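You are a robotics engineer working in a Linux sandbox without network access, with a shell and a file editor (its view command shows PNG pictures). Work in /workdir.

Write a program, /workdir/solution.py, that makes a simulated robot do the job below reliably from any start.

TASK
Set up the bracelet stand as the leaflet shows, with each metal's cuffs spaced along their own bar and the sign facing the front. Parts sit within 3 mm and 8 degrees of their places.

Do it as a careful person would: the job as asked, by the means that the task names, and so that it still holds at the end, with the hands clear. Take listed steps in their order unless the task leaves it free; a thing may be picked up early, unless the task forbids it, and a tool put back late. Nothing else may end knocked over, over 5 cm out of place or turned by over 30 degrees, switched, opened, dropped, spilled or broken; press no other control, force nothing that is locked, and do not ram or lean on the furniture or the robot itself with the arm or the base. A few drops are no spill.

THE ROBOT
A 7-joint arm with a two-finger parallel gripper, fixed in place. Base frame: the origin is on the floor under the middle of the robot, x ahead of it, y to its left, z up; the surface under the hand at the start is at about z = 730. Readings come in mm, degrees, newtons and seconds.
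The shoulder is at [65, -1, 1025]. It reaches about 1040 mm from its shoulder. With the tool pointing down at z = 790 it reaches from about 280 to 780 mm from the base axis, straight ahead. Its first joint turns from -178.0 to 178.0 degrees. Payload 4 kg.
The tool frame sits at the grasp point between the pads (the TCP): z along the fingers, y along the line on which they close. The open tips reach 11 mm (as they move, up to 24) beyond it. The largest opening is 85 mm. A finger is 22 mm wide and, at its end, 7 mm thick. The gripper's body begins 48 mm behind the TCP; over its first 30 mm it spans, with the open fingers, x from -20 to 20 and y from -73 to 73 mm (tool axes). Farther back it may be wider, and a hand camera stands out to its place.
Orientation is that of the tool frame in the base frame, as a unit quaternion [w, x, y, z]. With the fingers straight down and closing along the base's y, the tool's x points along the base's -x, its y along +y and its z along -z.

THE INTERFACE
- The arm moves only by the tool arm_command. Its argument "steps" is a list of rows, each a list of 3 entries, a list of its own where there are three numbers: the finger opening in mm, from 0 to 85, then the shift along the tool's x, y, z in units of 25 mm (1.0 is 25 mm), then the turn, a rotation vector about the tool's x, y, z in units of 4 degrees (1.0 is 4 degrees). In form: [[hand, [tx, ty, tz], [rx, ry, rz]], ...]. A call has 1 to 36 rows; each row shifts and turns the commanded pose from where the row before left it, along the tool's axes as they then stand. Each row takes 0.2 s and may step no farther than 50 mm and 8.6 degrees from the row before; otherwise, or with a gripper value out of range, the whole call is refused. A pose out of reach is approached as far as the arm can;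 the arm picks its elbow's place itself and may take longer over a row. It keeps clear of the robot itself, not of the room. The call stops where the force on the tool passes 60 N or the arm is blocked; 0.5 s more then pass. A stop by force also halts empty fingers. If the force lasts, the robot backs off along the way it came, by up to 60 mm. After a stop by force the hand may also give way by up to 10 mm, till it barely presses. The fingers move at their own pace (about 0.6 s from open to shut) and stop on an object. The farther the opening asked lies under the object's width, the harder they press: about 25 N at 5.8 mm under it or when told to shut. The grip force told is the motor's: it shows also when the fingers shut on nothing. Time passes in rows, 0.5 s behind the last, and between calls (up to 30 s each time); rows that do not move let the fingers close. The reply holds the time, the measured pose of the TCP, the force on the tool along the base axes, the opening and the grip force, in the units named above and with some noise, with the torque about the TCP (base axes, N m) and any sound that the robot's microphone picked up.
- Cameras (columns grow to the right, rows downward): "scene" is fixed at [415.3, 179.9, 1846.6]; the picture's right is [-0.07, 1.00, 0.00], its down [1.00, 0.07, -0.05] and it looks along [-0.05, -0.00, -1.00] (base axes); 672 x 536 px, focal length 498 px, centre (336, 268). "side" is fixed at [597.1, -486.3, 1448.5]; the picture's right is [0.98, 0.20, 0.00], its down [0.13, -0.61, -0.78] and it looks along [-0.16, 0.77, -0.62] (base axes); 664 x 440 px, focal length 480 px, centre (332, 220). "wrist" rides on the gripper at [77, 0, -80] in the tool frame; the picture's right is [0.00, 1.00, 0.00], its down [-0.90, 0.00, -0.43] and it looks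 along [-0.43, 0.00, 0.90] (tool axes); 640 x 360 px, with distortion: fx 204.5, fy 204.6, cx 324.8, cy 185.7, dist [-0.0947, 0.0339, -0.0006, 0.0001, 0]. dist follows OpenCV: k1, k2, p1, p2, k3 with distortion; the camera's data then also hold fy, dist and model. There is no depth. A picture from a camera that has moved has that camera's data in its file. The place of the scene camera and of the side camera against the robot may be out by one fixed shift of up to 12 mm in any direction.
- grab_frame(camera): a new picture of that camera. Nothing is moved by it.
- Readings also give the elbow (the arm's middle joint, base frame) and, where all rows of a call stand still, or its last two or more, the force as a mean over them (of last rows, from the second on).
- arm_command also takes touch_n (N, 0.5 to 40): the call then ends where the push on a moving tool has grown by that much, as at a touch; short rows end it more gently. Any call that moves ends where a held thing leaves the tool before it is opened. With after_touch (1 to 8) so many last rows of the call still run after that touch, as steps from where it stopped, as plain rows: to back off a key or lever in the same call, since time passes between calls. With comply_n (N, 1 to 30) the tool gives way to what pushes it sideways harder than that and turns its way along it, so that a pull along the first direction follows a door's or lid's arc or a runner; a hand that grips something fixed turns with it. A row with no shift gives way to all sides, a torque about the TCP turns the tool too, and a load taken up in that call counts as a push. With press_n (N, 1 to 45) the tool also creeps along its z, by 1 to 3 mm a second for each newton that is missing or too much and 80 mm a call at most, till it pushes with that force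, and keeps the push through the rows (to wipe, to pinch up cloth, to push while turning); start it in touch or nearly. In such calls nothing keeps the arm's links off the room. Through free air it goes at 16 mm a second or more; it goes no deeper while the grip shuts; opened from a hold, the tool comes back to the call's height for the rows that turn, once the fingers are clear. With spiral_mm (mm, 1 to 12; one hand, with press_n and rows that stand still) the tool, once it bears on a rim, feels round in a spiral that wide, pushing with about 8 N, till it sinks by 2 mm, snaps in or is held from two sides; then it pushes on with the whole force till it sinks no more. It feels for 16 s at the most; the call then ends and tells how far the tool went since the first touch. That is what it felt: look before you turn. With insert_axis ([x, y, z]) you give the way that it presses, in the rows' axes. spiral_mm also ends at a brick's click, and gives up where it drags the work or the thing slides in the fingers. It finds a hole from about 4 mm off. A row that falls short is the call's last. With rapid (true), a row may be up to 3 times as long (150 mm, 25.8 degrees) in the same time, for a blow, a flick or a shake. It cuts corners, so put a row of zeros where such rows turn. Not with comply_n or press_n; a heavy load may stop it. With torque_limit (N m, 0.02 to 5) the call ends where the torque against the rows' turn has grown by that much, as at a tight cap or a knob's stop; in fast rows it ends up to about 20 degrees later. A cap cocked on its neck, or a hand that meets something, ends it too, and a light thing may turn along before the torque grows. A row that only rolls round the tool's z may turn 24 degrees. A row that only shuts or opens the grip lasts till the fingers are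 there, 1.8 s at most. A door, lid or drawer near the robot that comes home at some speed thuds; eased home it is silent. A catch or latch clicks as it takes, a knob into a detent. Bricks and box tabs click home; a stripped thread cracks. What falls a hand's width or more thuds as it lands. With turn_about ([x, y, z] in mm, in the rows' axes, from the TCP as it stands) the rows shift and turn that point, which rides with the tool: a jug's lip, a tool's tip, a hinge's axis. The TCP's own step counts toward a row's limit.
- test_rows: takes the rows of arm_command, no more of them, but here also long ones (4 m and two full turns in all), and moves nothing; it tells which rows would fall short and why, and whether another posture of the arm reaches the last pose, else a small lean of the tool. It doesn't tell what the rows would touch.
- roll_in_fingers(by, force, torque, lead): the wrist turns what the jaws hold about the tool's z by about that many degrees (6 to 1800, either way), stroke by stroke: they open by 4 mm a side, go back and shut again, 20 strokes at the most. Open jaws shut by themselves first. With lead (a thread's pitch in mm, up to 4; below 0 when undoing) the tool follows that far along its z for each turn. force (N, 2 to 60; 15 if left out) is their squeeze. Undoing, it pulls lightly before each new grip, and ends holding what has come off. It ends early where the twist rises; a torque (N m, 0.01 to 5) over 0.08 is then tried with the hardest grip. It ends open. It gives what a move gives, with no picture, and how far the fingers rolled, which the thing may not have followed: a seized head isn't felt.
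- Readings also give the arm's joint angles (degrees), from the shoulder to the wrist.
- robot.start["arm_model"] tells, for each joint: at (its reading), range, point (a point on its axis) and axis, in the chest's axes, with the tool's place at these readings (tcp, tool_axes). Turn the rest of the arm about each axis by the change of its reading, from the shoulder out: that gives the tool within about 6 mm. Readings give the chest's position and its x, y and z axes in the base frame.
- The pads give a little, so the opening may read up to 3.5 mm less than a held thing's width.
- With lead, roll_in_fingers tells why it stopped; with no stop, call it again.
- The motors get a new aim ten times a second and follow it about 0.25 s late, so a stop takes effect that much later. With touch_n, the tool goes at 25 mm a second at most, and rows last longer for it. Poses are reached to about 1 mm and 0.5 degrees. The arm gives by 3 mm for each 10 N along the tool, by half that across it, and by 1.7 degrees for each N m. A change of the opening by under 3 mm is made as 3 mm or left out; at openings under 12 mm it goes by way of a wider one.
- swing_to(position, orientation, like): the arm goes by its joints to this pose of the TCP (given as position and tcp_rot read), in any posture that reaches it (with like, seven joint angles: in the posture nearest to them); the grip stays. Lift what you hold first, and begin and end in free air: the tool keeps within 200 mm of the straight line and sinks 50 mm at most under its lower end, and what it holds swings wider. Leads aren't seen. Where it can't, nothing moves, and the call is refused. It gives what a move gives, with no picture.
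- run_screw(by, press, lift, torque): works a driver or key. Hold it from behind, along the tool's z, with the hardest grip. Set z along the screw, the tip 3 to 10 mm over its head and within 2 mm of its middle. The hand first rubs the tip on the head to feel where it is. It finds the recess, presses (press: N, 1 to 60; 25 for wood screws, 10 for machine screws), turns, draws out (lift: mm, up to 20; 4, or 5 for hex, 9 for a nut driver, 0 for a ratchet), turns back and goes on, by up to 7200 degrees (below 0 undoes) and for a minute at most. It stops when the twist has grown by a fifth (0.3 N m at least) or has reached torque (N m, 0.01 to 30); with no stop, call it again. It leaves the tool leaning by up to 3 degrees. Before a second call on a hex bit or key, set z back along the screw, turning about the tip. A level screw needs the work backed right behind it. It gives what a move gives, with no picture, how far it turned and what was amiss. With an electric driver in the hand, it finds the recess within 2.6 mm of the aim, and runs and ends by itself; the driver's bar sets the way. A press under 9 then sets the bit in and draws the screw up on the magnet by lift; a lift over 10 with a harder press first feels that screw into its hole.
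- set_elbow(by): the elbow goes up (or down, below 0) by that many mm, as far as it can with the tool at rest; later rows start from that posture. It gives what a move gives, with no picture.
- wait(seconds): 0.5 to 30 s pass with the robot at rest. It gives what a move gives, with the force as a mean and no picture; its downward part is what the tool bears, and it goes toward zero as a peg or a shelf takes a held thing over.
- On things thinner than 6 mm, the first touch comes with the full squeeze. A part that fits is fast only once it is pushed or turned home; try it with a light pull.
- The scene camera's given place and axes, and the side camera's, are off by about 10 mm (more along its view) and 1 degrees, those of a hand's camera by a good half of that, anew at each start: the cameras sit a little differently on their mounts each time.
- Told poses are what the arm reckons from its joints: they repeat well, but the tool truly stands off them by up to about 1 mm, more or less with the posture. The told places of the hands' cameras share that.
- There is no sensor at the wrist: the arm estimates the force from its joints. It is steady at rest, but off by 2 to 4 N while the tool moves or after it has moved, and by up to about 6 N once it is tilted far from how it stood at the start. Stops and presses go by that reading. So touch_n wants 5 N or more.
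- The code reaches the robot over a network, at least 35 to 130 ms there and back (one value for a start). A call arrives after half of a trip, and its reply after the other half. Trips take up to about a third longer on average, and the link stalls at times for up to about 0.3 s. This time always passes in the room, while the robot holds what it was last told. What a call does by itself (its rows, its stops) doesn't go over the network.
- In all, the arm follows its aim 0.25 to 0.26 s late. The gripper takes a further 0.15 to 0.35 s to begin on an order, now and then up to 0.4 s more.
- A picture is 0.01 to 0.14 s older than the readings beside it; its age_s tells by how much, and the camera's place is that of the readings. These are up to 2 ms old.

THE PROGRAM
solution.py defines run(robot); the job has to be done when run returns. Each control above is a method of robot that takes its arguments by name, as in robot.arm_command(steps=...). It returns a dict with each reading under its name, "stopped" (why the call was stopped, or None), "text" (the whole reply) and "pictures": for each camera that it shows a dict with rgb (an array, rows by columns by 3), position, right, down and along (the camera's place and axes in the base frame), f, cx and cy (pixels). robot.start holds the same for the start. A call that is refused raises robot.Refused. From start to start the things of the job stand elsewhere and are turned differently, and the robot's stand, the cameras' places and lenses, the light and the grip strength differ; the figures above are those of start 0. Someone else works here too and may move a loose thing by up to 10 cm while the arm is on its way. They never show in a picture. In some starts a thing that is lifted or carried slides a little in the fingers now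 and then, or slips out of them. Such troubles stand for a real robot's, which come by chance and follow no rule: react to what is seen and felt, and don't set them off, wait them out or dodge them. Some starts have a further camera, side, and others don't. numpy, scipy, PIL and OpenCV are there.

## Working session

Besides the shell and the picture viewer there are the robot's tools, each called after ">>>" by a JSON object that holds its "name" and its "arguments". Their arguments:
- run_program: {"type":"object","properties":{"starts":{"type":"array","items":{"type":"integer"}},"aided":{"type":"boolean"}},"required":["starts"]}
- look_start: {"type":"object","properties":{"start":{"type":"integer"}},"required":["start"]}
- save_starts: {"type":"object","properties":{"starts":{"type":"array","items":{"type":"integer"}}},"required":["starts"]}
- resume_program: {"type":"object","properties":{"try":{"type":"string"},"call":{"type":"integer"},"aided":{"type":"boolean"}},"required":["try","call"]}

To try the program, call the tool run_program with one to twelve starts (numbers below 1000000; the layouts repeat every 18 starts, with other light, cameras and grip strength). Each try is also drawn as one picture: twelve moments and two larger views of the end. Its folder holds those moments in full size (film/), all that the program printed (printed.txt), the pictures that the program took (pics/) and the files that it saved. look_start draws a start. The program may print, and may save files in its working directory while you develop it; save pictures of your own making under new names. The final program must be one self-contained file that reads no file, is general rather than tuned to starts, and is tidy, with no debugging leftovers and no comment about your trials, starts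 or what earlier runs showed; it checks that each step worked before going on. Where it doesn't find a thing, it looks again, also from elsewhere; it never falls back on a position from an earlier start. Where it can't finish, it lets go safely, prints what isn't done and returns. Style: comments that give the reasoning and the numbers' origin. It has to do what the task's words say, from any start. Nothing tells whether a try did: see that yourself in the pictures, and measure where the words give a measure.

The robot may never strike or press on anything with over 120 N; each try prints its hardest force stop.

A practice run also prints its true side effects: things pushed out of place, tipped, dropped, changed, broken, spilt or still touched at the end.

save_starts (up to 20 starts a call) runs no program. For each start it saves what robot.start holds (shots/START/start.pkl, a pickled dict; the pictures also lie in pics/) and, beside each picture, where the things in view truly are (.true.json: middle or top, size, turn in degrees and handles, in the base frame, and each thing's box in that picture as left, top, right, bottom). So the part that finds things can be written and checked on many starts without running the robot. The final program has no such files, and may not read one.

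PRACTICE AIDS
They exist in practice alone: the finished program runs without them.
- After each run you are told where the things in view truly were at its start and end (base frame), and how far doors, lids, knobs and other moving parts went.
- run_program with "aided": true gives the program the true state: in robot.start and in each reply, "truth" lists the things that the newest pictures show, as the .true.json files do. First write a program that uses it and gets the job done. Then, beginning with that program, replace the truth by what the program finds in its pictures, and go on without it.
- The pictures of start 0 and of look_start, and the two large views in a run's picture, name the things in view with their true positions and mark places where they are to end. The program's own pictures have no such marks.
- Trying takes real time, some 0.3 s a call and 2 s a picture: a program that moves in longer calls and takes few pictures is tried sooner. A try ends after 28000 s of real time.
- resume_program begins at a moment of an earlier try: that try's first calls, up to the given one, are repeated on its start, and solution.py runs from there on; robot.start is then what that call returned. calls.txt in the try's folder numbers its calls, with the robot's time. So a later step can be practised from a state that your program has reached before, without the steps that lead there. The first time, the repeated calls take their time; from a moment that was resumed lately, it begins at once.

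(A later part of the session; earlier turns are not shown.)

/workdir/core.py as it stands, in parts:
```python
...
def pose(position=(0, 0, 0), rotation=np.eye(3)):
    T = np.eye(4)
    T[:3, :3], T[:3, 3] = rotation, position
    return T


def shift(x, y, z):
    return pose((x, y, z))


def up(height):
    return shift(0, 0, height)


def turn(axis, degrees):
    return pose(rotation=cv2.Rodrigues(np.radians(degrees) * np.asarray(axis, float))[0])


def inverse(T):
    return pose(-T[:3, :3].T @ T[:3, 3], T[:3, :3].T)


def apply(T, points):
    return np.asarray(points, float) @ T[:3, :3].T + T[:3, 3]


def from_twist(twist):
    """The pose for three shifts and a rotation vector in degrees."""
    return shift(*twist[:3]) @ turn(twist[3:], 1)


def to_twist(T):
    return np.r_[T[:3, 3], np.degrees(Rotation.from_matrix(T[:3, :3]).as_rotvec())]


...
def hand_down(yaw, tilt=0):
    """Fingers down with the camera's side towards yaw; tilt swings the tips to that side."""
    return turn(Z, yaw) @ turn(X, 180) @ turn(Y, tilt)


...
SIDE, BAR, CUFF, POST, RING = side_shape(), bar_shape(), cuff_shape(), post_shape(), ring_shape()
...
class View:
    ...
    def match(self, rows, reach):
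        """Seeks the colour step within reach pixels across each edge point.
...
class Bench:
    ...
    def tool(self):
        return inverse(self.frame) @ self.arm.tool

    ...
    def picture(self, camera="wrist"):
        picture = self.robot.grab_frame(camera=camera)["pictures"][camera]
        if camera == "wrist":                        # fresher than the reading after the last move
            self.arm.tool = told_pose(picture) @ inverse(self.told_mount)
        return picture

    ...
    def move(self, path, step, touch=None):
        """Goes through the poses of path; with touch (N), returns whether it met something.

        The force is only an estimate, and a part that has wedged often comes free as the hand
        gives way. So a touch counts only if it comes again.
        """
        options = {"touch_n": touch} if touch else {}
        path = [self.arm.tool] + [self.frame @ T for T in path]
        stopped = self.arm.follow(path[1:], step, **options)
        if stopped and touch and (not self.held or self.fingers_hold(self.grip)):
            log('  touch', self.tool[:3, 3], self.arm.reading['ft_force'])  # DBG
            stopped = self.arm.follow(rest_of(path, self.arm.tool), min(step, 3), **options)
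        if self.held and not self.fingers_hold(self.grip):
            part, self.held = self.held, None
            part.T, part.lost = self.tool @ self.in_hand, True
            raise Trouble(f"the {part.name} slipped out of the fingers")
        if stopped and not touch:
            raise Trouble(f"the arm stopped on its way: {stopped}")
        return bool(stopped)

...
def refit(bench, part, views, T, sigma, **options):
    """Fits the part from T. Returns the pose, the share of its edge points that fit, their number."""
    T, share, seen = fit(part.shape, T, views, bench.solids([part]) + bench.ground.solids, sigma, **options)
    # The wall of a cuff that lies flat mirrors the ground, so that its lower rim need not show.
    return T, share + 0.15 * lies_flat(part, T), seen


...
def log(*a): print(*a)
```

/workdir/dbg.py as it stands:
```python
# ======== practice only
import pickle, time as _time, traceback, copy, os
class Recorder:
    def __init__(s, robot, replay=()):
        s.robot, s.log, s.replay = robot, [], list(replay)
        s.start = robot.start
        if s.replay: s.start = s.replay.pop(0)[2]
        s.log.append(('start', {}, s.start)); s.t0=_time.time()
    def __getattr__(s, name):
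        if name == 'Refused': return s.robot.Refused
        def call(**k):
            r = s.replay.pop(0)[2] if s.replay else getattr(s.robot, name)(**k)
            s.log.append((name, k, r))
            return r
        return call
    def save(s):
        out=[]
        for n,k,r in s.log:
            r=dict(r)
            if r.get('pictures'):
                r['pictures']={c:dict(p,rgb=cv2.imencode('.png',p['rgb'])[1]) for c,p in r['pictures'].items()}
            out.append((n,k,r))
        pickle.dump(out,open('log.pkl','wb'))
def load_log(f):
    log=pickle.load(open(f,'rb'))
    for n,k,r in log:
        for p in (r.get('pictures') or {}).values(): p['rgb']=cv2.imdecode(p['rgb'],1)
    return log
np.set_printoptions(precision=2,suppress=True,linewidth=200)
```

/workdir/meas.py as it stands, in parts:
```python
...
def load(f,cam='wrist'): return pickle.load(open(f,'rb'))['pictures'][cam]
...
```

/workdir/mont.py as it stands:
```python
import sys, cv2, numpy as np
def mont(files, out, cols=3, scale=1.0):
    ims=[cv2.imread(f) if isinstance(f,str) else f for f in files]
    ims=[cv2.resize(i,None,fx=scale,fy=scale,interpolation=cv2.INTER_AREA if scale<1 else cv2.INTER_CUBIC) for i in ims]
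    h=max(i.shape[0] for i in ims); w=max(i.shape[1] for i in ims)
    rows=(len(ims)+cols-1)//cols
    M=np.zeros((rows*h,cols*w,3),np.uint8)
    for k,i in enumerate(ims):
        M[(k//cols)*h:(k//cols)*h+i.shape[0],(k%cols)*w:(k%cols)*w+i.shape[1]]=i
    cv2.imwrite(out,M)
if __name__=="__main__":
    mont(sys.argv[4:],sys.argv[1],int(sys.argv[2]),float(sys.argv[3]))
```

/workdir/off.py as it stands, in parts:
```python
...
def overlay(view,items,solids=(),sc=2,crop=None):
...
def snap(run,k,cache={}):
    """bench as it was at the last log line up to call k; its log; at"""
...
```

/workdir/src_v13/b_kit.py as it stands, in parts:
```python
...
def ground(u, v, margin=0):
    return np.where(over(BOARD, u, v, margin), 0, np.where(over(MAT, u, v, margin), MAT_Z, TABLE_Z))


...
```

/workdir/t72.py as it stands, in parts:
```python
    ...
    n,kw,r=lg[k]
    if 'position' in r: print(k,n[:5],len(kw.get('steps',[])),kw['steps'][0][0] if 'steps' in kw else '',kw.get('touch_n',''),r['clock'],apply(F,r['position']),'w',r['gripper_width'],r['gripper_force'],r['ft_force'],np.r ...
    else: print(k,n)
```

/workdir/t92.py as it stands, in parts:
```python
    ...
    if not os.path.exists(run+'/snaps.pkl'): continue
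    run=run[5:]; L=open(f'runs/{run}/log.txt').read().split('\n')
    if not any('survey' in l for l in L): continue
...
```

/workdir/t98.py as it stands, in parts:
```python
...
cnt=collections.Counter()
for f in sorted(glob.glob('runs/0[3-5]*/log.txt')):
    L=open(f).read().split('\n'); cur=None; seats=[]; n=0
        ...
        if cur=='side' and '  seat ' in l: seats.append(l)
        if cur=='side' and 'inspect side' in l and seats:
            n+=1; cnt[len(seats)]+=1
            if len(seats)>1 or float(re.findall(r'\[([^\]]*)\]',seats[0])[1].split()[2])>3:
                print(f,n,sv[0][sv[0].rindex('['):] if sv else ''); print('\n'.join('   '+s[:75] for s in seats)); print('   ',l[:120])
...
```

```bash
cd /workdir && cat runs/057_start183/pics/004_wrist.json | head -c 900; echo; cat > t99.py <<'EOF'
from off import *
import json,re
from PIL import Image
b,lg,at=snap('058_start183',111)
run='057_start183'
fs=sorted(glob.glob(f'runs/{run}/pics/*_wrist.png'),key=lambda f:int(re.findall(r'(\d+)_wrist',f)[0]))[1:]
g=[int(l.split()[0]) for l in open(f'runs/{run}/calls.txt') if 'grab_frame' in l]
F=dict(zip(g,fs))
def pic(k):
    j=json.load(open(F[k][:-3]+'json')); j['rgb']=np.array(Image.open(F[k]).convert('RGB')); 
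    j['dist']=np.array(j['dist'])
    return j
def look(k,w=85):
    class Rb:
        def grab_frame(camera): return {'pictures':{'wrist':pic(k)}}
    b.robot=Rb; b.arm.reading=dict(b.arm.reading,gripper_width=w)
    return b.look()
if __name__=='__main__':
    side=b.things[0]; place=shift(100,0,0); side.T=place; middle=apply(place,SIDE.middle)
    for ks in ((81,84,86,89),(81,84,86,89,92,97),(113,115,117,120),(143,157)):
        views=[look(k,22 if k in(81,113,157) else 85) for k in ks]
        starts=[place]+[pose(middle + 6 * Z) @ turn(axis, 5) @ pose(-middle) @ place for axis in (X, -X, Y, -Y)]+[up(6) @ place, up(12) @ place]
        print(ks)
        for s in starts:
            T,sh,n=refit(b,side,views,s,side.seated_play); print('  ',to_twist(inverse(place)@T),round(sh,2),n)
    views=[look(k,22 if k in(81,113,157) else 85) for k in (113,115,117,120,143,157)]
    ims=[overlay(v,[(SIDE,place)],b.ground.solids,2) for v in views]
    cv2.imwrite('v_a.png',cv2.resize(np.vstack([np.hstack(ims[i:i+2]) for i in (0,2,4)]),None,fx=0.75,fy=0.75,interpolation=cv2.INTER_AREA))
EOF
OMP_NUM_THREADS=1 python3 t99.py
```

```text
{"position": [587.4, 395.7, 1169.1], "right": [0.6984, -0.7157, 0.0024], "down": [-0.6498, -0.6327, 0.4211], "along": [-0.2998, -0.2957, -0.9071], "f": 204.5, "cx": 324.8, "cy": 185.7, "fy": 204.6, "dist": [-0.0947, 0.0339, -0.0006, 0.0001, 0], "model": "radial", "age_s": 0.044}
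(81, 84, 86, 89)
   [-0.43 -1.14  0.44 -2.33  0.41  0.05] 0.47 964
   [-0.12  4.99  5.38  3.9   0.3   0.11] 0.4 1004
   [ 0.17 -4.51  8.72 -5.16  0.07 -0.02] 0.84 1029
   [-2.08 -3.12  8.61 -4.37  1.34  0.32] 0.71 1039
   [ 1.87 -3.54  8.59 -4.66 -0.94 -0.19] 0.77 1008
   [ 0.15 -3.82  8.62 -4.8   0.09 -0.  ] 0.84 1017
   [ 0.14 -3.59  8.7  -4.61  0.1   0.01] 0.82 1015
(81, 84, 86, 89, 92, 97)
   [-0.15 -3.2  -0.47 -3.38  0.16 -0.13] 0.43 1524
   [0.06 4.9  5.59 3.83 0.25 0.18] 0.33 1552
   [ 0.23 -4.31  8.69 -5.07  0.02 -0.02] 0.83 1590
   [-1.35 -1.88  7.29 -3.08  0.82 -0.09] 0.52 1565
   [ 1.68 -3.11  8.42 -4.05 -1.06 -0.03] 0.61 1542
   [ 0.21 -4.15  8.71 -4.97  0.02 -0.03] 0.83 1582
   [ 0.2  -4.15  8.72 -4.97  0.03 -0.03] 0.83 1585
(113, 115, 117, 120)
   [-0.01  0.31  1.07  0.03  0.04 -0.05] 0.82 991
   [-0.1   2.46  1.84  1.55  0.12 -0.04] 0.65 985
   [-0.01 -0.47  1.09 -0.38  0.03 -0.07] 0.8 992
   [-1.42  0.29  1.09  0.03  0.81  0.09] 0.79 1001
   [ 1.24  0.35  1.1   0.03 -0.67 -0.23] 0.8 986
   [-0.02  0.31  1.09  0.03  0.05 -0.05] 0.82 991
   [-0.03 -0.06 10.94 -0.41  0.02 -0.11] 0.47 955
(143, 157)
   [ 0.14  0.01  1.02  0.03 -0.09  0.04] 0.83 287
   [-0.4   4.89  4.28  4.04  0.63  0.26] 0.53 232
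   [ 1.02 -4.67  3.33 -2.24 -0.13  0.48] 0.71 272
   [-5.21  0.1   5.15  0.57  4.06 -0.05] 0.41 198
   [ 4.64 -0.14  6.9  -0.08 -3.78  1.55] 0.3 319
   [ 0.15 -0.06  1.13  0.03 -0.07  0.04] 0.85 285
   [ 0.87  0.13 13.41  1.37  0.38  0.72] 0.44 294
```

```bash
cd /workdir && sed -n 146,190p runs/057_start183/calls.txt | tr '\n' ';'; cat > t100.py <<'EOF'
from t99 import *
b.things[0].T=shift(100,0,0); b.things[1].T=shift(-100,0,0)
ims=[]
for k in (147,151,153,157,163,169):
    v=look(k,24 if k>147 else 38); print(k,to_twist(b.tool@hand_down(0).T), b.tool[:3,3])
    ims.append(cv2.resize(v.picture['rgb'][40:300,190:460,::-1],None,fx=2.2,fy=2.2,interpolation=cv2.INTER_CUBIC))
cv2.imwrite('v_a.png',np.vstack([np.hstack(ims[i:i+3]) for i in (0,3)]))
side=b.things[1]; place=side.T; middle=apply(place,SIDE.middle)
views=[look(k,22 if k in(135,) else 85) for k in (135,137,139,143)]
starts=[place]+[pose(middle + 6 * Z) @ turn(axis, 5) @ pose(-middle) @ place for axis in (X, -X, Y, -Y)]+[up(6) @ place, up(12) @ place]
for s in starts:
    T,sh,n=refit(b,side,views,s,side.seated_play); print('  ',to_twist(inverse(place)@T),round(sh,2),n)
EOF
OMP_NUM_THREADS=1 python3 t100.py
```

```text
146 330.6 s arm_command;147 330.7 s grab_frame;148 333.2 s arm_command;149 334.2 s arm_command;150 335.3 s arm_command;151 335.4 s grab_frame;152 338.2 s arm_command;153 338.2 s grab_frame;154 340.2 s arm_command;155 343.8 s arm_command;156 345.3 s arm_command;157 345.4 s grab_frame;158 347.4 s arm_command;159 349.4 s arm_command;160 350.7 s arm_command;161 352.2 s arm_command;162 353.4 s arm_command;163 353.6 s grab_frame;164 355.5 s arm_command;165 357.6 s arm_command;166 358.9 s arm_command;167 360.4 s arm_command;168 362.1 s arm_command;169 362.1 s grab_frame;170 363.7 s arm_command;171 364.9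 s arm_command;172 365.9 s arm_command;173 367.0 s arm_command;174 367.1 s grab_frame;175 368.6 s arm_command;176 369.9 s arm_command;177 371.6 s arm_command;178 373.9 s arm_command;179 373.9 s grab_frame;180 375.5 s arm_command;181 376.7 s arm_command;182 377.7 s arm_command;183 379.6 s arm_command;184 379.7 s grab_frame;185 381.6 s arm_command;186 383.6 s arm_command;187 384.7 s arm_command;188 386.5 s arm_command;189 386.5 s grab_frame;190 390.1 s arm_command;147 [-167.75  111.22   66.62    0.19    0.24   89.89] [-167.75  111.22   66.62]
151 [-165.94  111.     12.03    1.17    1.37   90.37] [-165.94  111.     12.03]
153 [-167.02  109.68   67.24    1.35    1.2    89.95] [-167.02  109.68   67.24]
157 [ 52.2  -62.41 123.34   1.15  -0.24  -0.41] [ 52.2  -62.41 123.34]
163 [ 50.56 -64.02 120.18   9.11   5.1    0.53] [ 50.56 -64.02 120.18]
169 [ 51.07 -60.48 122.43  -6.52   0.46   0.22] [ 51.07 -60.48 122.43]
   [-0.12  0.02  1.15  0.06  0.13 -0.06] 0.83 996
   [-0.01  1.81  1.64  1.21  0.1  -0.07] 0.72 992
   [-0.22 -0.58  1.18 -0.24  0.17 -0.06] 0.82 999
   [-1.2  -0.03  1.21  0.04  0.72  0.07] 0.83 1014
   [ 2.69  0.48  1.62  0.33 -1.83 -0.09] 0.57 1008
   [-0.12  0.02  1.17  0.06  0.13 -0.06] 0.83 996
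   [-0.32 -0.61 11.65 -0.95  0.29 -0.09] 0.51 964
```

View /workdir/v_a.png

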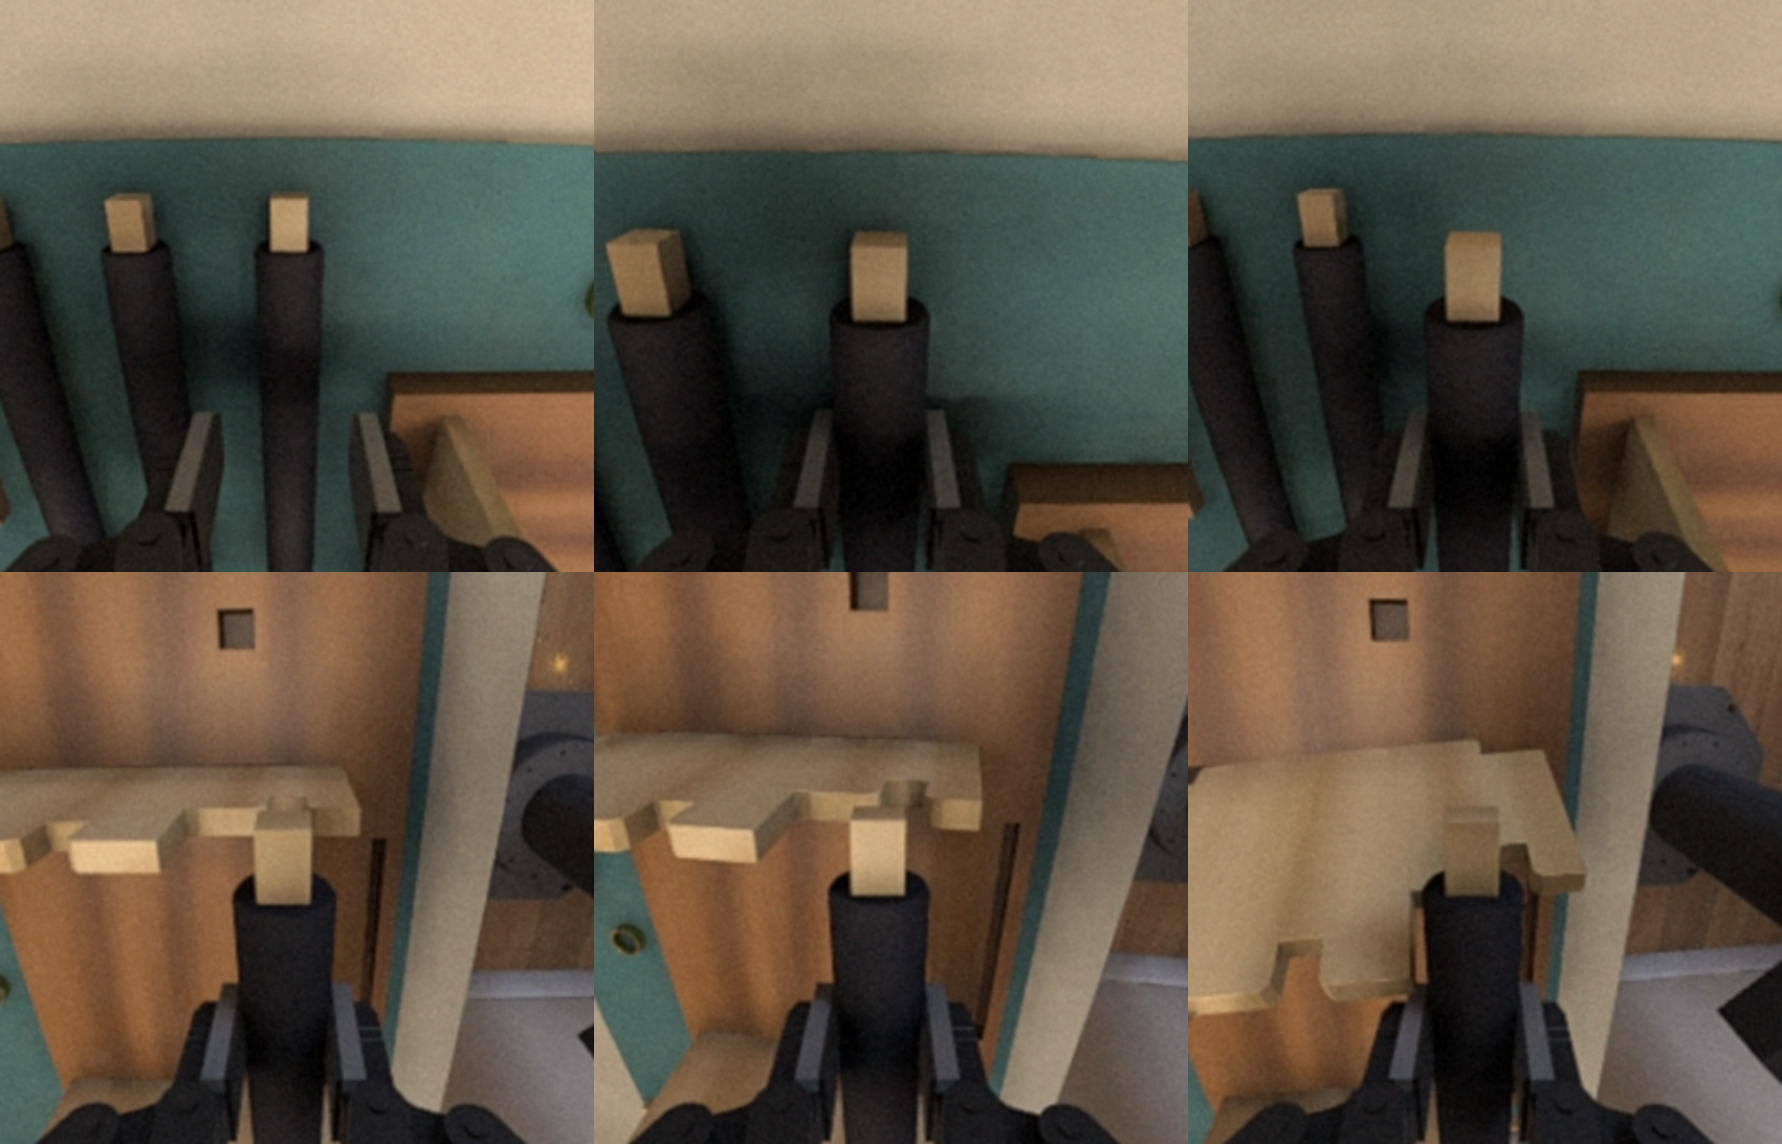

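```bash
cd /workdir && cat > t101.py <<'EOF'
import glob,re,collections,sys
kind=sys.argv[1]
cnt=collections.Counter()
for f in sorted(glob.glob('runs/0[2-5]*/log.txt')):
    L=open(f).read().split('\n'); cur=None; seats=[]
    for l in L:
        m=re.match(r'\[\d+\] (\S.*?) at \[',l)
        if m: cur=m.group(1); seats=[]; ctx=[l]
        if cur and kind in cur:
            if '  seat ' in l: seats.append(l)
            if '  seat ' in l or 'slid' in l: ctx.append(l)
            if ('inspect' in l or 'TROUBLE' in l) and seats:
                cnt[len(seats)]+=1
                if len(seats)>1:
                    print(f); print('\n'.join('   '+s[:70] for s in ctx+[l]))
                seats=[]
print(cnt)
EOF
python3 t101.py bar | tail -80; grep -n "stood_at" src_v13/g_survey.py
```

```text
   [238]   seat 0 True [0.18 0.22 7.24] [0.5, 1.2, 1.2] [-37.2, 16.5, -7.
   [243]   seat 1 True [ 0.71  0.99 10.83] [-0.5, 0.5, -0.8] [-35.0, 16.0
   [246]   slid [-0.14  0.07 -1.8  -0.03  0.53 -0.07]
   [248]   seat 2 True [0.26 0.3  8.86] [-0.2, -0.4, -0.4] [-35.7, 16.7, 
   [253]   seat 3 True [-0.16 -0.24  8.33] [-2.5, 1.9, -1.0] [-37.1, 16.9
   [258]   seat 4 True [ 0.74  0.59 11.21] [0.8, 0.7, 1.2] [-34.9, 16.3, 
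   [259] TROUBLE the bar does not go into its place [ 47.27  -5.61 152.34
runs/020_start16/log.txt
   [289] bar at [-248.85  171.15   -5.64  -15.37  -15.26   88.96] moved [
   [295]   slid [-0.01  0.1  -0.5  -0.04  1.25 -0.12]
   [299]   slid [ 0.03  0.08  0.43 -0.04 -1.64  0.01]
   [301]   seat 0 True [ 0.02  1.07 12.34] [2.1, 1.9, 0.9] [-40.2, 17.7, 
   [308]   seat 1 True [ 0.24  0.41 11.32] [0.5, 1.5, -0.9] [-39.6, 17.8,
   [313]   slid [-0.    0.1   0.35 -0.04 -0.92 -0.13]
   [315]   seat 2 True [-0.16  0.7   8.22] [-1.1, -0.2, 1.0] [-38.7, 17.8
   [320]   slid [-0.01  0.13  0.61 -0.05 -1.   -0.13]
   [322]   seat 3 True [ 0.42  0.22 16.9 ] [0.2, 0.9, 1.1] [-35.2, 16.3, 
   [329]   seat 4 True [ 0.02  0.52 10.46] [0.9, 1.2, -0.3] [-36.0, 17.0,
   [330] TROUBLE the bar does not go into its place [ 76.87  -6.09 154.27
runs/020_start16/log.txt
   [360] bar at [-249.02  171.33   -5.95  -16.66  -16.8    89.  ] moved [
   [366]   slid [ 0.26 -0.19 -1.46 -0.   -0.73  0.26]
   [370]   slid [-0.13 -0.03  0.86 -0.02  0.54  0.16]
   [372]   seat 0 True [-0.24 -0.92 11.79] [2.0, -0.3, 0.4] [-28.0, 39.2,
   [375]   slid [-0.74  0.78  4.55  0.34  1.7   0.09]
   [377]   seat 1 True [ 0.8  -0.97 12.75] [0.5, 0.4, 2.8] [-26.9, 38.2, 
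   [380]   slid [ 0.29 -0.04 -2.79 -0.05 -0.67  0.22]
   [382]   seat 2 True [-0.39 -0.57  6.38] [1.4, 0.1, 2.5] [-26.9, 39.1, 
   [387]   seat 3 True [ 0.28 -0.46 13.59] [0.0, -0.3, 2.8] [-27.3, 38.5,
   [392]   seat 4 True [ 0.04 -1.05  8.66] [3.1, -0.2, -0.1] [-27.1, 38.6
   [393] TROUBLE the bar does not go into its place [-23.71   7.01 154.08
runs/020_start16/log.txt
   [423] bar at [-248.91  172.02   -6.06  -15.79  -16.27   89.41] moved [
   [433]   slid [-0.32 -0.12  1.51  0.08 -1.33 -0.18]
   [435]   seat 0 True [-0.26 -0.41  9.6 ] [2.4, 0.1, 0.5] [-27.0, 38.3, 
   [440]   seat 1 True [ 0.04 -0.84  9.76] [1.3, 0.0, 0.8] [-27.3, 38.0, 
   [443]   slid [ 0.36 -0.08 -1.69  0.08  0.66 -0.39]
   [445]   seat 2 True [ 0.17 -0.27  8.78] [1.3, -0.4, 2.4] [-26.4, 38.2,
   [450]   seat 3 True [-0.37 -0.58 10.89] [1.8, 0.8, -0.1] [-26.8, 37.9,
   [453]   slid [ 0.39  0.01 -1.97  0.    0.57 -0.02]
   [455]   seat 4 True [-0.11 -0.71  9.72] [1.4, 0.4, 0.1] [-26.3, 38.2, 
   [456] TROUBLE the bar does not go into its place [-49.22   5.69 151.5 
runs/020_start16/log.txt
   [486] bar at [-247.93  172.04   -5.97  -13.68  -14.26   90.05] moved [
   [497]   slid [ 0.08 -0.02 -0.24  0.    1.18 -0.01]
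   [499]   seat 0 True [ 0.59 -0.02  9.42] [-1.0, 1.5, -1.0] [-11.2, 16.5
   [506]   seat 1 True [1.04 0.28 8.99] [-0.6, -0.6, -0.4] [-10.9, 16.6, 
   [512]   slid [ 0.2   0.01 -1.01 -0.01 -0.39 -0.11]
   [514]   seat 2 True [ 0.19  0.05 10.03] [-0.3, 1.4, -2.0] [-8.4, 16.5,
   [522]   seat 3 True [ 0.25 -0.26  9.84] [-0.3, -0.8, 0.8] [-9.3, 16.7,
   [530]   seat 4 True [-0.9   0.54 10.8 ] [1.3, 0.1, 0.1] [-7.5, 16.4, 2
   [531] TROUBLE the bar does not go into its place [ 72.04  -4.32 151.81
runs/020_start16/log.txt
   [561] bar at [-249.4   171.01   -5.72  -16.19  -16.26   89.57] moved [
   [567]   slid [ 0.01  0.18  0.38 -0.07  0.74 -0.01]
   [573]   seat 0 True [0.25 0.58 9.12] [0.8, 1.6, 1.1] [-47.3, 19.8, -13
   [578]   seat 1 True [0.51 0.29 8.05] [-1.2, -0.6, 0.6] [-47.0, 19.9, -
   [581]   slid [-0.16  0.11 -0.91 -0.08  1.47 -0.1 ]
   [583]   seat 2 True [ 0.38 -0.07  8.54] [0.1, 0.2, 1.5] [-47.4, 20.6, 
   [586]   slid [-0.18  0.13 -0.83 -0.08  2.11 -0.15]
   [588]   seat 3 True [ 0.51 -0.06 10.62] [-1.1, 1.0, 1.0] [-48.9, 21.8,
   [591]   slid [-0.14  0.09 -0.57 -0.06  1.47 -0.09]
   [593]   seat 4 True [-0.1   0.07 13.22] [2.0, 0.8, -1.4] [-48.6, 21.8,
   [594] TROUBLE the bar does not go into its place [ 26.09  -5.14 150.52
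runs/026_start105/log.txt
   [136] bar at [-222.22   60.57   -6.32   -0.95   -0.18   89.92] moved [
   [142]   slid [ 0.01 -0.06 -1.35  0.01  0.92 -0.07]
   [147]   slid [ 0.05 -0.13  0.1   0.04  6.13  0.01]
   [150]   seat 0 True [0.03 0.55 7.82] [0.7, 0.2, 1.8] [-7.5, 22.4, 24.0
   [153]   slid [-0.41 -0.15 -0.51  0.03 -4.85 -0.02]
   [156]   seat 1 True [-0.16  0.17  5.56] [0.5, 0.0, 1.4] [-6.4, 16.8, 2
   [159]   inspect bar [-0.52 -0.32  0.81  0.05 -0.34 -0.32] 0.92 142 314
runs/041_start143/log.txt
   [157] bar at [-277.45   60.5    -5.81    2.53    2.61   89.97] moved [
   [166]   slid [ 0.23 -0.01 -2.16 -0.03  5.75 -0.2 ]
   [169]   seat 0 True [0.35 0.35 8.28] [0.5, 0.9, 1.0] [-17.4, 29.7, 2.2
   [172]   slid [-0.19 -0.05 -0.47 -0.04 -4.41 -0.38]
   [175]   seat 1 True [0.24 0.38 3.82] [0.1, 1.2, 0.7] [-15.5, 24.7, 3.2
   [186]   inspect bar [-0.9   0.71  0.38  0.04 -0.04 -0.1 ] 0.85 591 0.8
Counter({1: 252, 5: 7, 2: 2})
221:        found = (any(still_at(bench, part, T, views) for T in [part.stood_at, *below])
346:    just_found = cuff.T is not cuff.stood_at
350:    cuff.T = cuff.stood_at = cuff.gauged = T @ turn(X, roll)
```

```bash
cd /workdir && cat > t102.py <<'EOF'
import glob,re,pickle,sys
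from core import *
np.set_printoptions(precision=2,suppress=True,linewidth=200)
def nums(s): return np.array([float(x) for x in s.replace(',',' ').split()])
out=[]
for f in sorted(glob.glob('runs/0[3-5]*/log.txt')):
    L=open(f).read().split('\n'); sv=[l for l in L if 'survey' in l]
    if not sv: continue
    F=from_twist(nums(re.findall(r'\[([^\]]*)\]',sv[0])[1]))
    try: lg=pickle.load(open(f[:-3]+'pkl','rb'))
    except Exception: continue
    def tool(k):
        r=lg[k][2]; w,x,y,z=r['tcp_rot']; return inverse(F)@pose(r['position'],Rotation.from_quat([x,y,z,w]).as_matrix())
    def yaw(k):
        T=tool(k); return (np.degrees(np.arctan2(T[1,1],T[0,1]))+90)%180-90
    cur=None;n=0
    for l in L:
        m=re.match(r'\[\d+\] (\S.*?) at \[',l)
        if m: cur=m.group(1); at=nums(re.findall(r'\[([^\]]*)\]',l)[1])
        if 'in hand' in l: ih=nums(re.findall(r'\[([^\]]*)\]',l)[1])
        if cur=='side' and '  seat 0' in l:
            k=int(l[1:].split(']')[0]); d=nums(re.findall(r'\[([^\]]*)\]',l)[1]); n+=1
            try: out.append((f[5:-8],round(tool(k)[0,3]),round(float(yaw(k-1)),2),round(float(yaw(k)),2),ih[[1,3,5]],d,lg[k][2]['gripper_force']))
            except Exception as e: pass
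for o in out:
    if o[1]>0: print(*o)
EOF
OMP_NUM_THREADS=1 python3 t102.py
```

```text
031_start115 100 -0.18 -0.03 [0.26 0.05 0.16] [0.12 0.47 1.01] 41.1
031_start116 101 0.27 -0.27 [0.53 0.18 0.04] [ 1.14 -0.41 10.83] 28.9
031_start117 100 -0.13 -0.04 [-0.08 -0.04  0.06] [ 0.09 -0.07  0.43] 26.0
031_start118 100 -0.25 0.18 [0.48 0.12 0.09] [0.08 0.42 0.99] 40.3
031_start119 100 -0.15 0.24 [0.33 0.1  0.09] [0.03 0.86 0.62] 35.7
031_start120 101 0.08 -0.06 [ 0.28 -0.1   0.05] [0.55 0.17 1.09] 21.5
031_start121 100 -0.13 -0.11 [0.41 0.44 0.08] [-0.08  0.35  1.06] 37.8
031_start122 101 -0.05 -0.01 [-0.05 -0.24 -0.08] [0.86 0.44 1.62] 30.7
031_start123 101 -0.02 -0.03 [0.84 0.1  0.13] [0.44 0.51 0.74] 32.6
031_start124 100 -0.28 0.08 [ 0.13 -0.04  0.02] [ 0.38 -0.22  0.76] 27.4
037_start125 101 -0.02 -0.1 [ 0.38  0.06 -0.01] [0.68 0.45 0.95] 25.2
037_start126 101 0.24 -0.11 [0.69 0.05 0.03] [0.37 0.18 1.63] 40.0
037_start127 101 0.09 -0.03 [ 0.23  0.01 -0.14] [ 0.26 -0.09  0.92] 42.7
037_start131 100 0.22 -0.14 [0.42 0.09 0.07] [0.42 0.5  1.19] 21.4
039_start128 101 -0.13 -0.02 [ 0.22 -0.21 -0.04] [ 0.55 -0.19  1.08] 20.2
039_start129 100 -0.11 0.13 [-0.14 -0.05  0.01] [-0.21 -0.07  0.47] 24.6
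039_start130 101 -0.15 0.02 [0.55 0.23 0.13] [ 0.97 -0.75 10.4 ] 32.9
039_start132 100 0.2 -0.03 [ 0.24 -0.03 -0.01] [0.26 0.15 0.94] 43.0
039_start133 101 -0.31 0.01 [0.58 0.11 0.18] [ 0.53 -0.03  1.22] 27.9
039_start134 101 0.3 0.04 [0.4  0.18 0.16] [ 0.62 -0.11  0.28] 29.2
039_start135 100 -0.06 -0.11 [0.31 0.01 0.1 ] [-0.08 -0.34  0.98] 28.7
039_start136 100 0.16 0.04 [0.02 0.01 0.03] [0.62 0.89 0.92] 22.9
040_start137 100 0.2 -0.13 [0.52 0.25 0.15] [0.03 0.37 0.81] 39.7
040_start138 100 -0.4 0.03 [0.66 0.18 0.18] [0.6  0.45 1.11] 27.6
040_start139 101 0.06 -0.33 [0.35 0.26 0.14] [0.71 0.44 0.8 ] 37.3
040_start140 100 0.01 -0.4 [0.89 0.1  0.08] [-0.06  0.05  0.64] 22.1
041_start141 101 0.2 0.05 [ 0.26 -0.14  0.08] [0.14 0.46 0.64] 39.1
041_start142 101 0.05 -0.02 [0.5  0.13 0.07] [0.42 0.2  0.99] 30.8
041_start143 100 0.06 -0.01 [-0.01 -0.   -0.01] [0.39 0.31 0.46] 24.0
041_start144 100 0.02 -0.18 [ 0.12 -0.04  0.12] [-0.29 -0.04  1.7 ] 27.7
041_start145 100 -0.11 -0.02 [0.39 0.1  0.08] [0.2  0.06 0.52] 41.3
041_start146 100 -0.05 0.18 [ 0.15 -0.03  0.04] [0.39 0.12 0.66] 44.0
041_start147 101 -0.33 0.08 [0.37 0.05 0.18] [ 0.81 -0.41 10.46] 27.5
041_start148 100 -0.16 0.22 [0.4  0.1  0.15] [0.19 0.3  1.08] 42.1
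041_start149 100 0.04 -0.28 [0.32 0.17 0.2 ] [ 0.23 -0.26  0.7 ] 33.0
046_start150 101 -0.0 -0.13 [0.46 0.1  0.18] [ 0.34 -0.51  0.84] 39.2
046_start151 100 0.08 -0.1 [ 0.31 -0.04  0.08] [ 0.29 -0.13  1.02] 37.9
046_start152 100 0.04 -0.09 [0.47 0.03 0.15] [ 0.18 -0.36 -0.11] 19.8
046_start153 101 0.26 -0.15 [0.26 0.05 0.1 ] [ 0.73 -0.88  0.93] 39.1
046_start154 101 -0.14 -0.07 [0.81 0.03 0.05] [0.57 0.68 0.83] 26.7
046_start155 101 -0.02 0.01 [ 0.48 -0.02  0.16] [0.31 0.42 1.  ] 27.1
046_start156 100 0.26 -0.15 [0.36 0.09 0.06] [ 0.45 -0.76  0.33] 22.3
046_start157 101 -0.26 0.35 [0.54 0.01 0.04] [ 0.39 -0.23  0.73] 43.7
046_start158 100 -0.01 -0.03 [0.66 0.22 0.15] [0.21 0.98 1.02] 35.5
046_start159 100 0.25 -0.05 [-0.01  0.43  0.04] [ 0.25 -0.02  0.97] 22.6
054_start168 99 0.01 -0.13 [0.06 0.31 0.08] [-0.08 -0.68  1.11] 44.2
054_start171 100 0.08 -0.27 [0.26 0.05 0.05] [0.23 0.14 1.39] 33.8
055_start1 100 0.27 -0.22 [0.92 0.17 0.14] [0.05 0.52 1.31] 34.6
055_start5 100 -0.07 -0.14 [ 0.87 -1.06  0.17] [ 0.19 -0.57  0.72] 38.7
055_start6 100 -0.17 -0.0 [0.43 0.08 0.05] [0.21 0.04 1.07] 28.0
055_start9 100 0.16 -0.17 [0.39 0.13 0.17] [-0.06  0.64  0.32] 39.7
056_start11 102 0.0 -0.11 [ 0.47 -0.06  0.04] [ 1.66 -1.86  9.41] 35.3
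056_start14 100 -0.3 0.46 [0.36 0.18 0.11] [0.08 0.2  1.  ] 37.7
056_start3 101 0.03 -0.25 [0.5  0.06 0.11] [ 0.53 -0.   -0.05] 35.8
056_start7 100 0.16 -0.02 [ 0.14 -0.12  0.01] [0.36 0.37 0.58] 34.9
058_start183 100 -0.14 0.07 [ 0.31 -0.09 -0.01] [ 0.31 -1.36 10.54] 41.1
```

```bash
cd /workdir && cat > t103.py <<'EOF'
import glob,re,pickle,sys
from core import *
np.set_printoptions(precision=2,suppress=True,linewidth=200)
def nums(s): return np.array([float(x) for x in s.replace(',',' ').split()])
for run in ('031_start116','039_start130','041_start147','056_start11','058_start183'):
    f=f'runs/{run}/log.txt'
    L=open(f).read().split('\n'); sv=[l for l in L if 'survey' in l]
    F=from_twist(nums(re.findall(r'\[([^\]]*)\]',sv[0])[1])); lg=pickle.load(open(f[:-3]+'pkl','rb'))
    def tool(k):
        r=lg[k][2]; w,x,y,z=r['tcp_rot']; return inverse(F)@pose(r['position'],Rotation.from_quat([x,y,z,w]).as_matrix())
    print(run); cur=None
    for l in L:
        m=re.match(r'\[\d+\] (\S.*?) at \[',l)
        if m: cur=m.group(1)
        if cur=='side' and ('in hand' in l or 'slid' in l or m or 'down' in l): print('      ',l[:130])
        if cur=='side' and '  seat ' in l:
            k=int(l[1:].split(']')[0]); r=lg[k][2]; T=tool(k)
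            f_=F[:3,:3].T@r['ft_force']; m_=F[:3,:3].T@r['moment']*1000; z=-T[2,3]
            # m = r x f
            v=(m_[0]+z*f_[1])/f_[2]; u=(z*f_[0]-m_[1])/f_[2]
            print('  ',l.split('[')[1][:16],T[:3,3],'zaxis',np.degrees(T[:2,2]),'f',f_,'m',m_,'contact u,v',round(T[0,3]+u),round(T[1,3]+v))
        if 'inspect side' in l: break
EOF
OMP_NUM_THREADS=1 python3 t103.py
```

```text
031_start116
       [79] side at [-328.99   69.76   -4.59    0.02    0.11   -0.05] moved [ 0.01 -0.17  0.39  0.04  0.07 -0.09] 0.9
       [81]   down False [ 0.29 -0.08 -0.4   0.01  0.    0.19] [0.4, 2.1, 0.1] [62.1, 36.6, -6.6, 94.7, 11.9, 40.2, -30.7]
       [83]   in hand [-0.02  0.61 -0.18  0.25 -0.2   0.  ] 0.92 100 8.8
       [85]   in hand [-0.03  0.56 -0.13  0.2  -0.18  0.07] 0.93 100 8.8
       [87]   in hand [ 0.09  0.53 -0.28  0.18 -0.13  0.04] 0.89 100 8.8
   89]   seat 0 Fal [101.21   7.85 111.13] zaxis [-0.01 10.41] f [-4.39 -6.79 17.9 ] m [-112.88  155.84 -109.87] contact u,v 120 44
       [92]   in hand [ 0.08  0.67 -0.22  0.29 -0.11  0.11] 0.88 99 8.8
   95]   seat 1 Fal [101.27   6.5  110.93] zaxis [-0.2  12.32] f [-2.13 -8.35 18.8 ] m [ 64.17 289.83 -69.86] contact u,v 98 59
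       [99]   in hand [ 0.26  0.55 -0.37  0.19 -0.82  0.13] 0.84 100 8.8
   101]   seat 2 Fa [100.21   9.13 101.73] zaxis [-0.32  8.56] f [-1.27  3.11  2.7 ] m [-84.83  14.31   0.04] contact u,v 143 -139
039_start130
       [49] side at [-328.84   69.72   -5.2    -0.02    0.06   -0.02] moved [ 0.38 -0.28  0.04 -0.01  0.01 -0.03] 0.97
       [51]   down False [-0.08  0.22  0.36 -0.05 -0.2   0.01] [0.4, -0.6, 0.2] [67.7, 51.8, -22.1, 66.5, 27.1, 58.5, -48.9]
       [53]   in hand [-0.14  0.77 -0.31  0.22  0.14  0.1 ] 0.91 116 9.0
       [55]   in hand [-0.19  0.64 -0.19  0.26  0.17  0.21] 0.93 117 9.0
       [58]   in hand [ 0.01  0.55 -0.37  0.23  0.22  0.13] 0.9 117 9.0
   60]   seat 0 Fal [100.69   7.28 109.98] zaxis [-0.15 10.76] f [-0.07 -8.3  15.59] m [ 63.62 176.57 150.25] contact u,v 90 70
       [63]   in hand [ 0.05  0.65 -0.47  0.24  0.27  0.16] 0.91 117 9.0
   65]   seat 1 Fal [ 99.42   6.71 110.37] zaxis [ 0.1 12. ] f [-0.28 -9.64 16.29] m [-190.93  119.97  140.18] contact u,v 94 60
       [68]   in hand [ 0.06  0.52 -0.43  0.15 -0.13  0.02] 0.94 118 9.0/workdir/t103.py:20: RuntimeWarning: divide by zero encountered in scalar divide
  v=(m_[0]+z*f_[1])/f_[2]; u=(z*f_[0]-m_[1])/f_[2]
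Traceback (most recent call last):
  File "/workdir/t103.py", line 21, in <module>
    print('  ',l.split('[')[1][:16],T[:3,3],'zaxis',np.degrees(T[:2,2]),'f',f_,'m',m_,'contact u,v',round(T[0,3]+u),round(T[1,3]+v))
                                                                                                    ~~~~~^^^^^^^^^^
OverflowError: cannot convert float infinity to integer
```

```bash
cd /workdir && sed -i 's/\/f_\[2\]/\/(f_[2]+1e-3)/g' t103.py && OMP_NUM_THREADS=1 python3 t103.py | grep -v "in hand\|down\|side at"
```

```text
031_start116
   89]   seat 0 Fal [101.21   7.85 111.13] zaxis [-0.01 10.41] f [-4.39 -6.79 17.9 ] m [-112.88  155.84 -109.87] contact u,v 120 44
   95]   seat 1 Fal [101.27   6.5  110.93] zaxis [-0.2  12.32] f [-2.13 -8.35 18.8 ] m [ 64.17 289.83 -69.86] contact u,v 98 59
   101]   seat 2 Fa [100.21   9.13 101.73] zaxis [-0.32  8.56] f [-1.27  3.11  2.7 ] m [-84.83  14.31   0.04] contact u,v 143 -139
039_start130
   60]   seat 0 Fal [100.69   7.28 109.98] zaxis [-0.15 10.76] f [-0.07 -8.3  15.59] m [ 63.62 176.57 150.25] contact u,v 90 70
   65]   seat 1 Fal [ 99.42   6.71 110.37] zaxis [ 0.1 12. ] f [-0.28 -9.64 16.29] m [-190.93  119.97  140.18] contact u,v 94 60
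   71]   seat 2 Fal [ 99.7    9.83 100.78] zaxis [0.36 8.1 ] f [0. 0. 0.] m [-35.37  91.8   80.14] contact u,v -91702 -35358
041_start147
       [101]   slid [-2.14  0.19 12.76 -0.01 -0.26  0.12]
   107]   seat 0 Fa [100.71   7.66 123.67] zaxis [ 0.3  10.57] f [-1.85 -7.51 16.19] m [-176.78 -106.14   39.77] contact u,v 121 54
   112]   seat 1 Fa [100.43   6.82 123.57] zaxis [ 0.49 12.71] f [-1.56 -6.95 15.79] m [-155.62  -70.87  109.82] contact u,v 117 51
   117]   seat 2 Fa [100.15   9.51 119.57] zaxis [0.21 8.53] f [-1.42 -1.85  9.4 ] m [ -7.17 -78.01 189.9 ] contact u,v 127 32
       [120]   slid [-0.07  0.07  1.22 -0.06 -3.22  0.17]
   122]   seat 3 Fa [ 99.94   8.31 113.97] zaxis [ 0.05 13.59] f [-0.28  0.14 -1.  ] m [  42.33 -127.51  199.88] contact u,v -60 -18
056_start11
   59]   seat 0 Fal [101.55   6.57 109.4 ] zaxis [ 0.17 10.7 ] f [-1.36 -7.39 19.9 ] m [-29.86 749.98 -50.33] contact u,v 71 46
   64]   seat 1 Fal [100.85   7.37 109.3 ] zaxis [-0.1  12.73] f [-1.05 -4.59 16.9 ] m [ -0.17 330.02  59.89] contact u,v 88 37
       [67]   slid [-0.19  0.16 -0.46  0.13  0.89 -0.1 ]
   69]   seat 2 Fal [ 99.77   9.66 101.49] zaxis [0.15 7.64] f [1.89 2.1  3.9 ] m [ 49.92 170.01  30.08] contact u,v 7 -32
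058_start183
   82]   seat 0 Fal [100.44   6.78 110.39] zaxis [ 0.22 10.3 ] f [-1.24 -9.08 17.62] m [-148.15  402.82 -111.3 ] contact u,v 85 55
   87]   seat 1 Fal [ 98.81  13.36 112.17] zaxis [ 0.02 12.46] f [-2.36  4.22 16.99] m [ -98.72 -184.3  -189.71] contact u,v 125 -20
   93]   seat 2 Fal [ 99.88   9.32 106.39] zaxis [0.17 7.75] f [-0.37 -1.74 10.6 ] m [-204.98  -35.41  -50.28] contact u,v 107 7
       [96]   slid [ 0.01  0.2   0.01  0.19 -2.    0.07]
   98]   seat 3 Fal [100.81   7.68 100.69] zaxis [ 0.14 12.17] f [-0.15  0.15  2.3 ] m [-134.32   21.23  -10.3 ] contact u,v 98 -57
```

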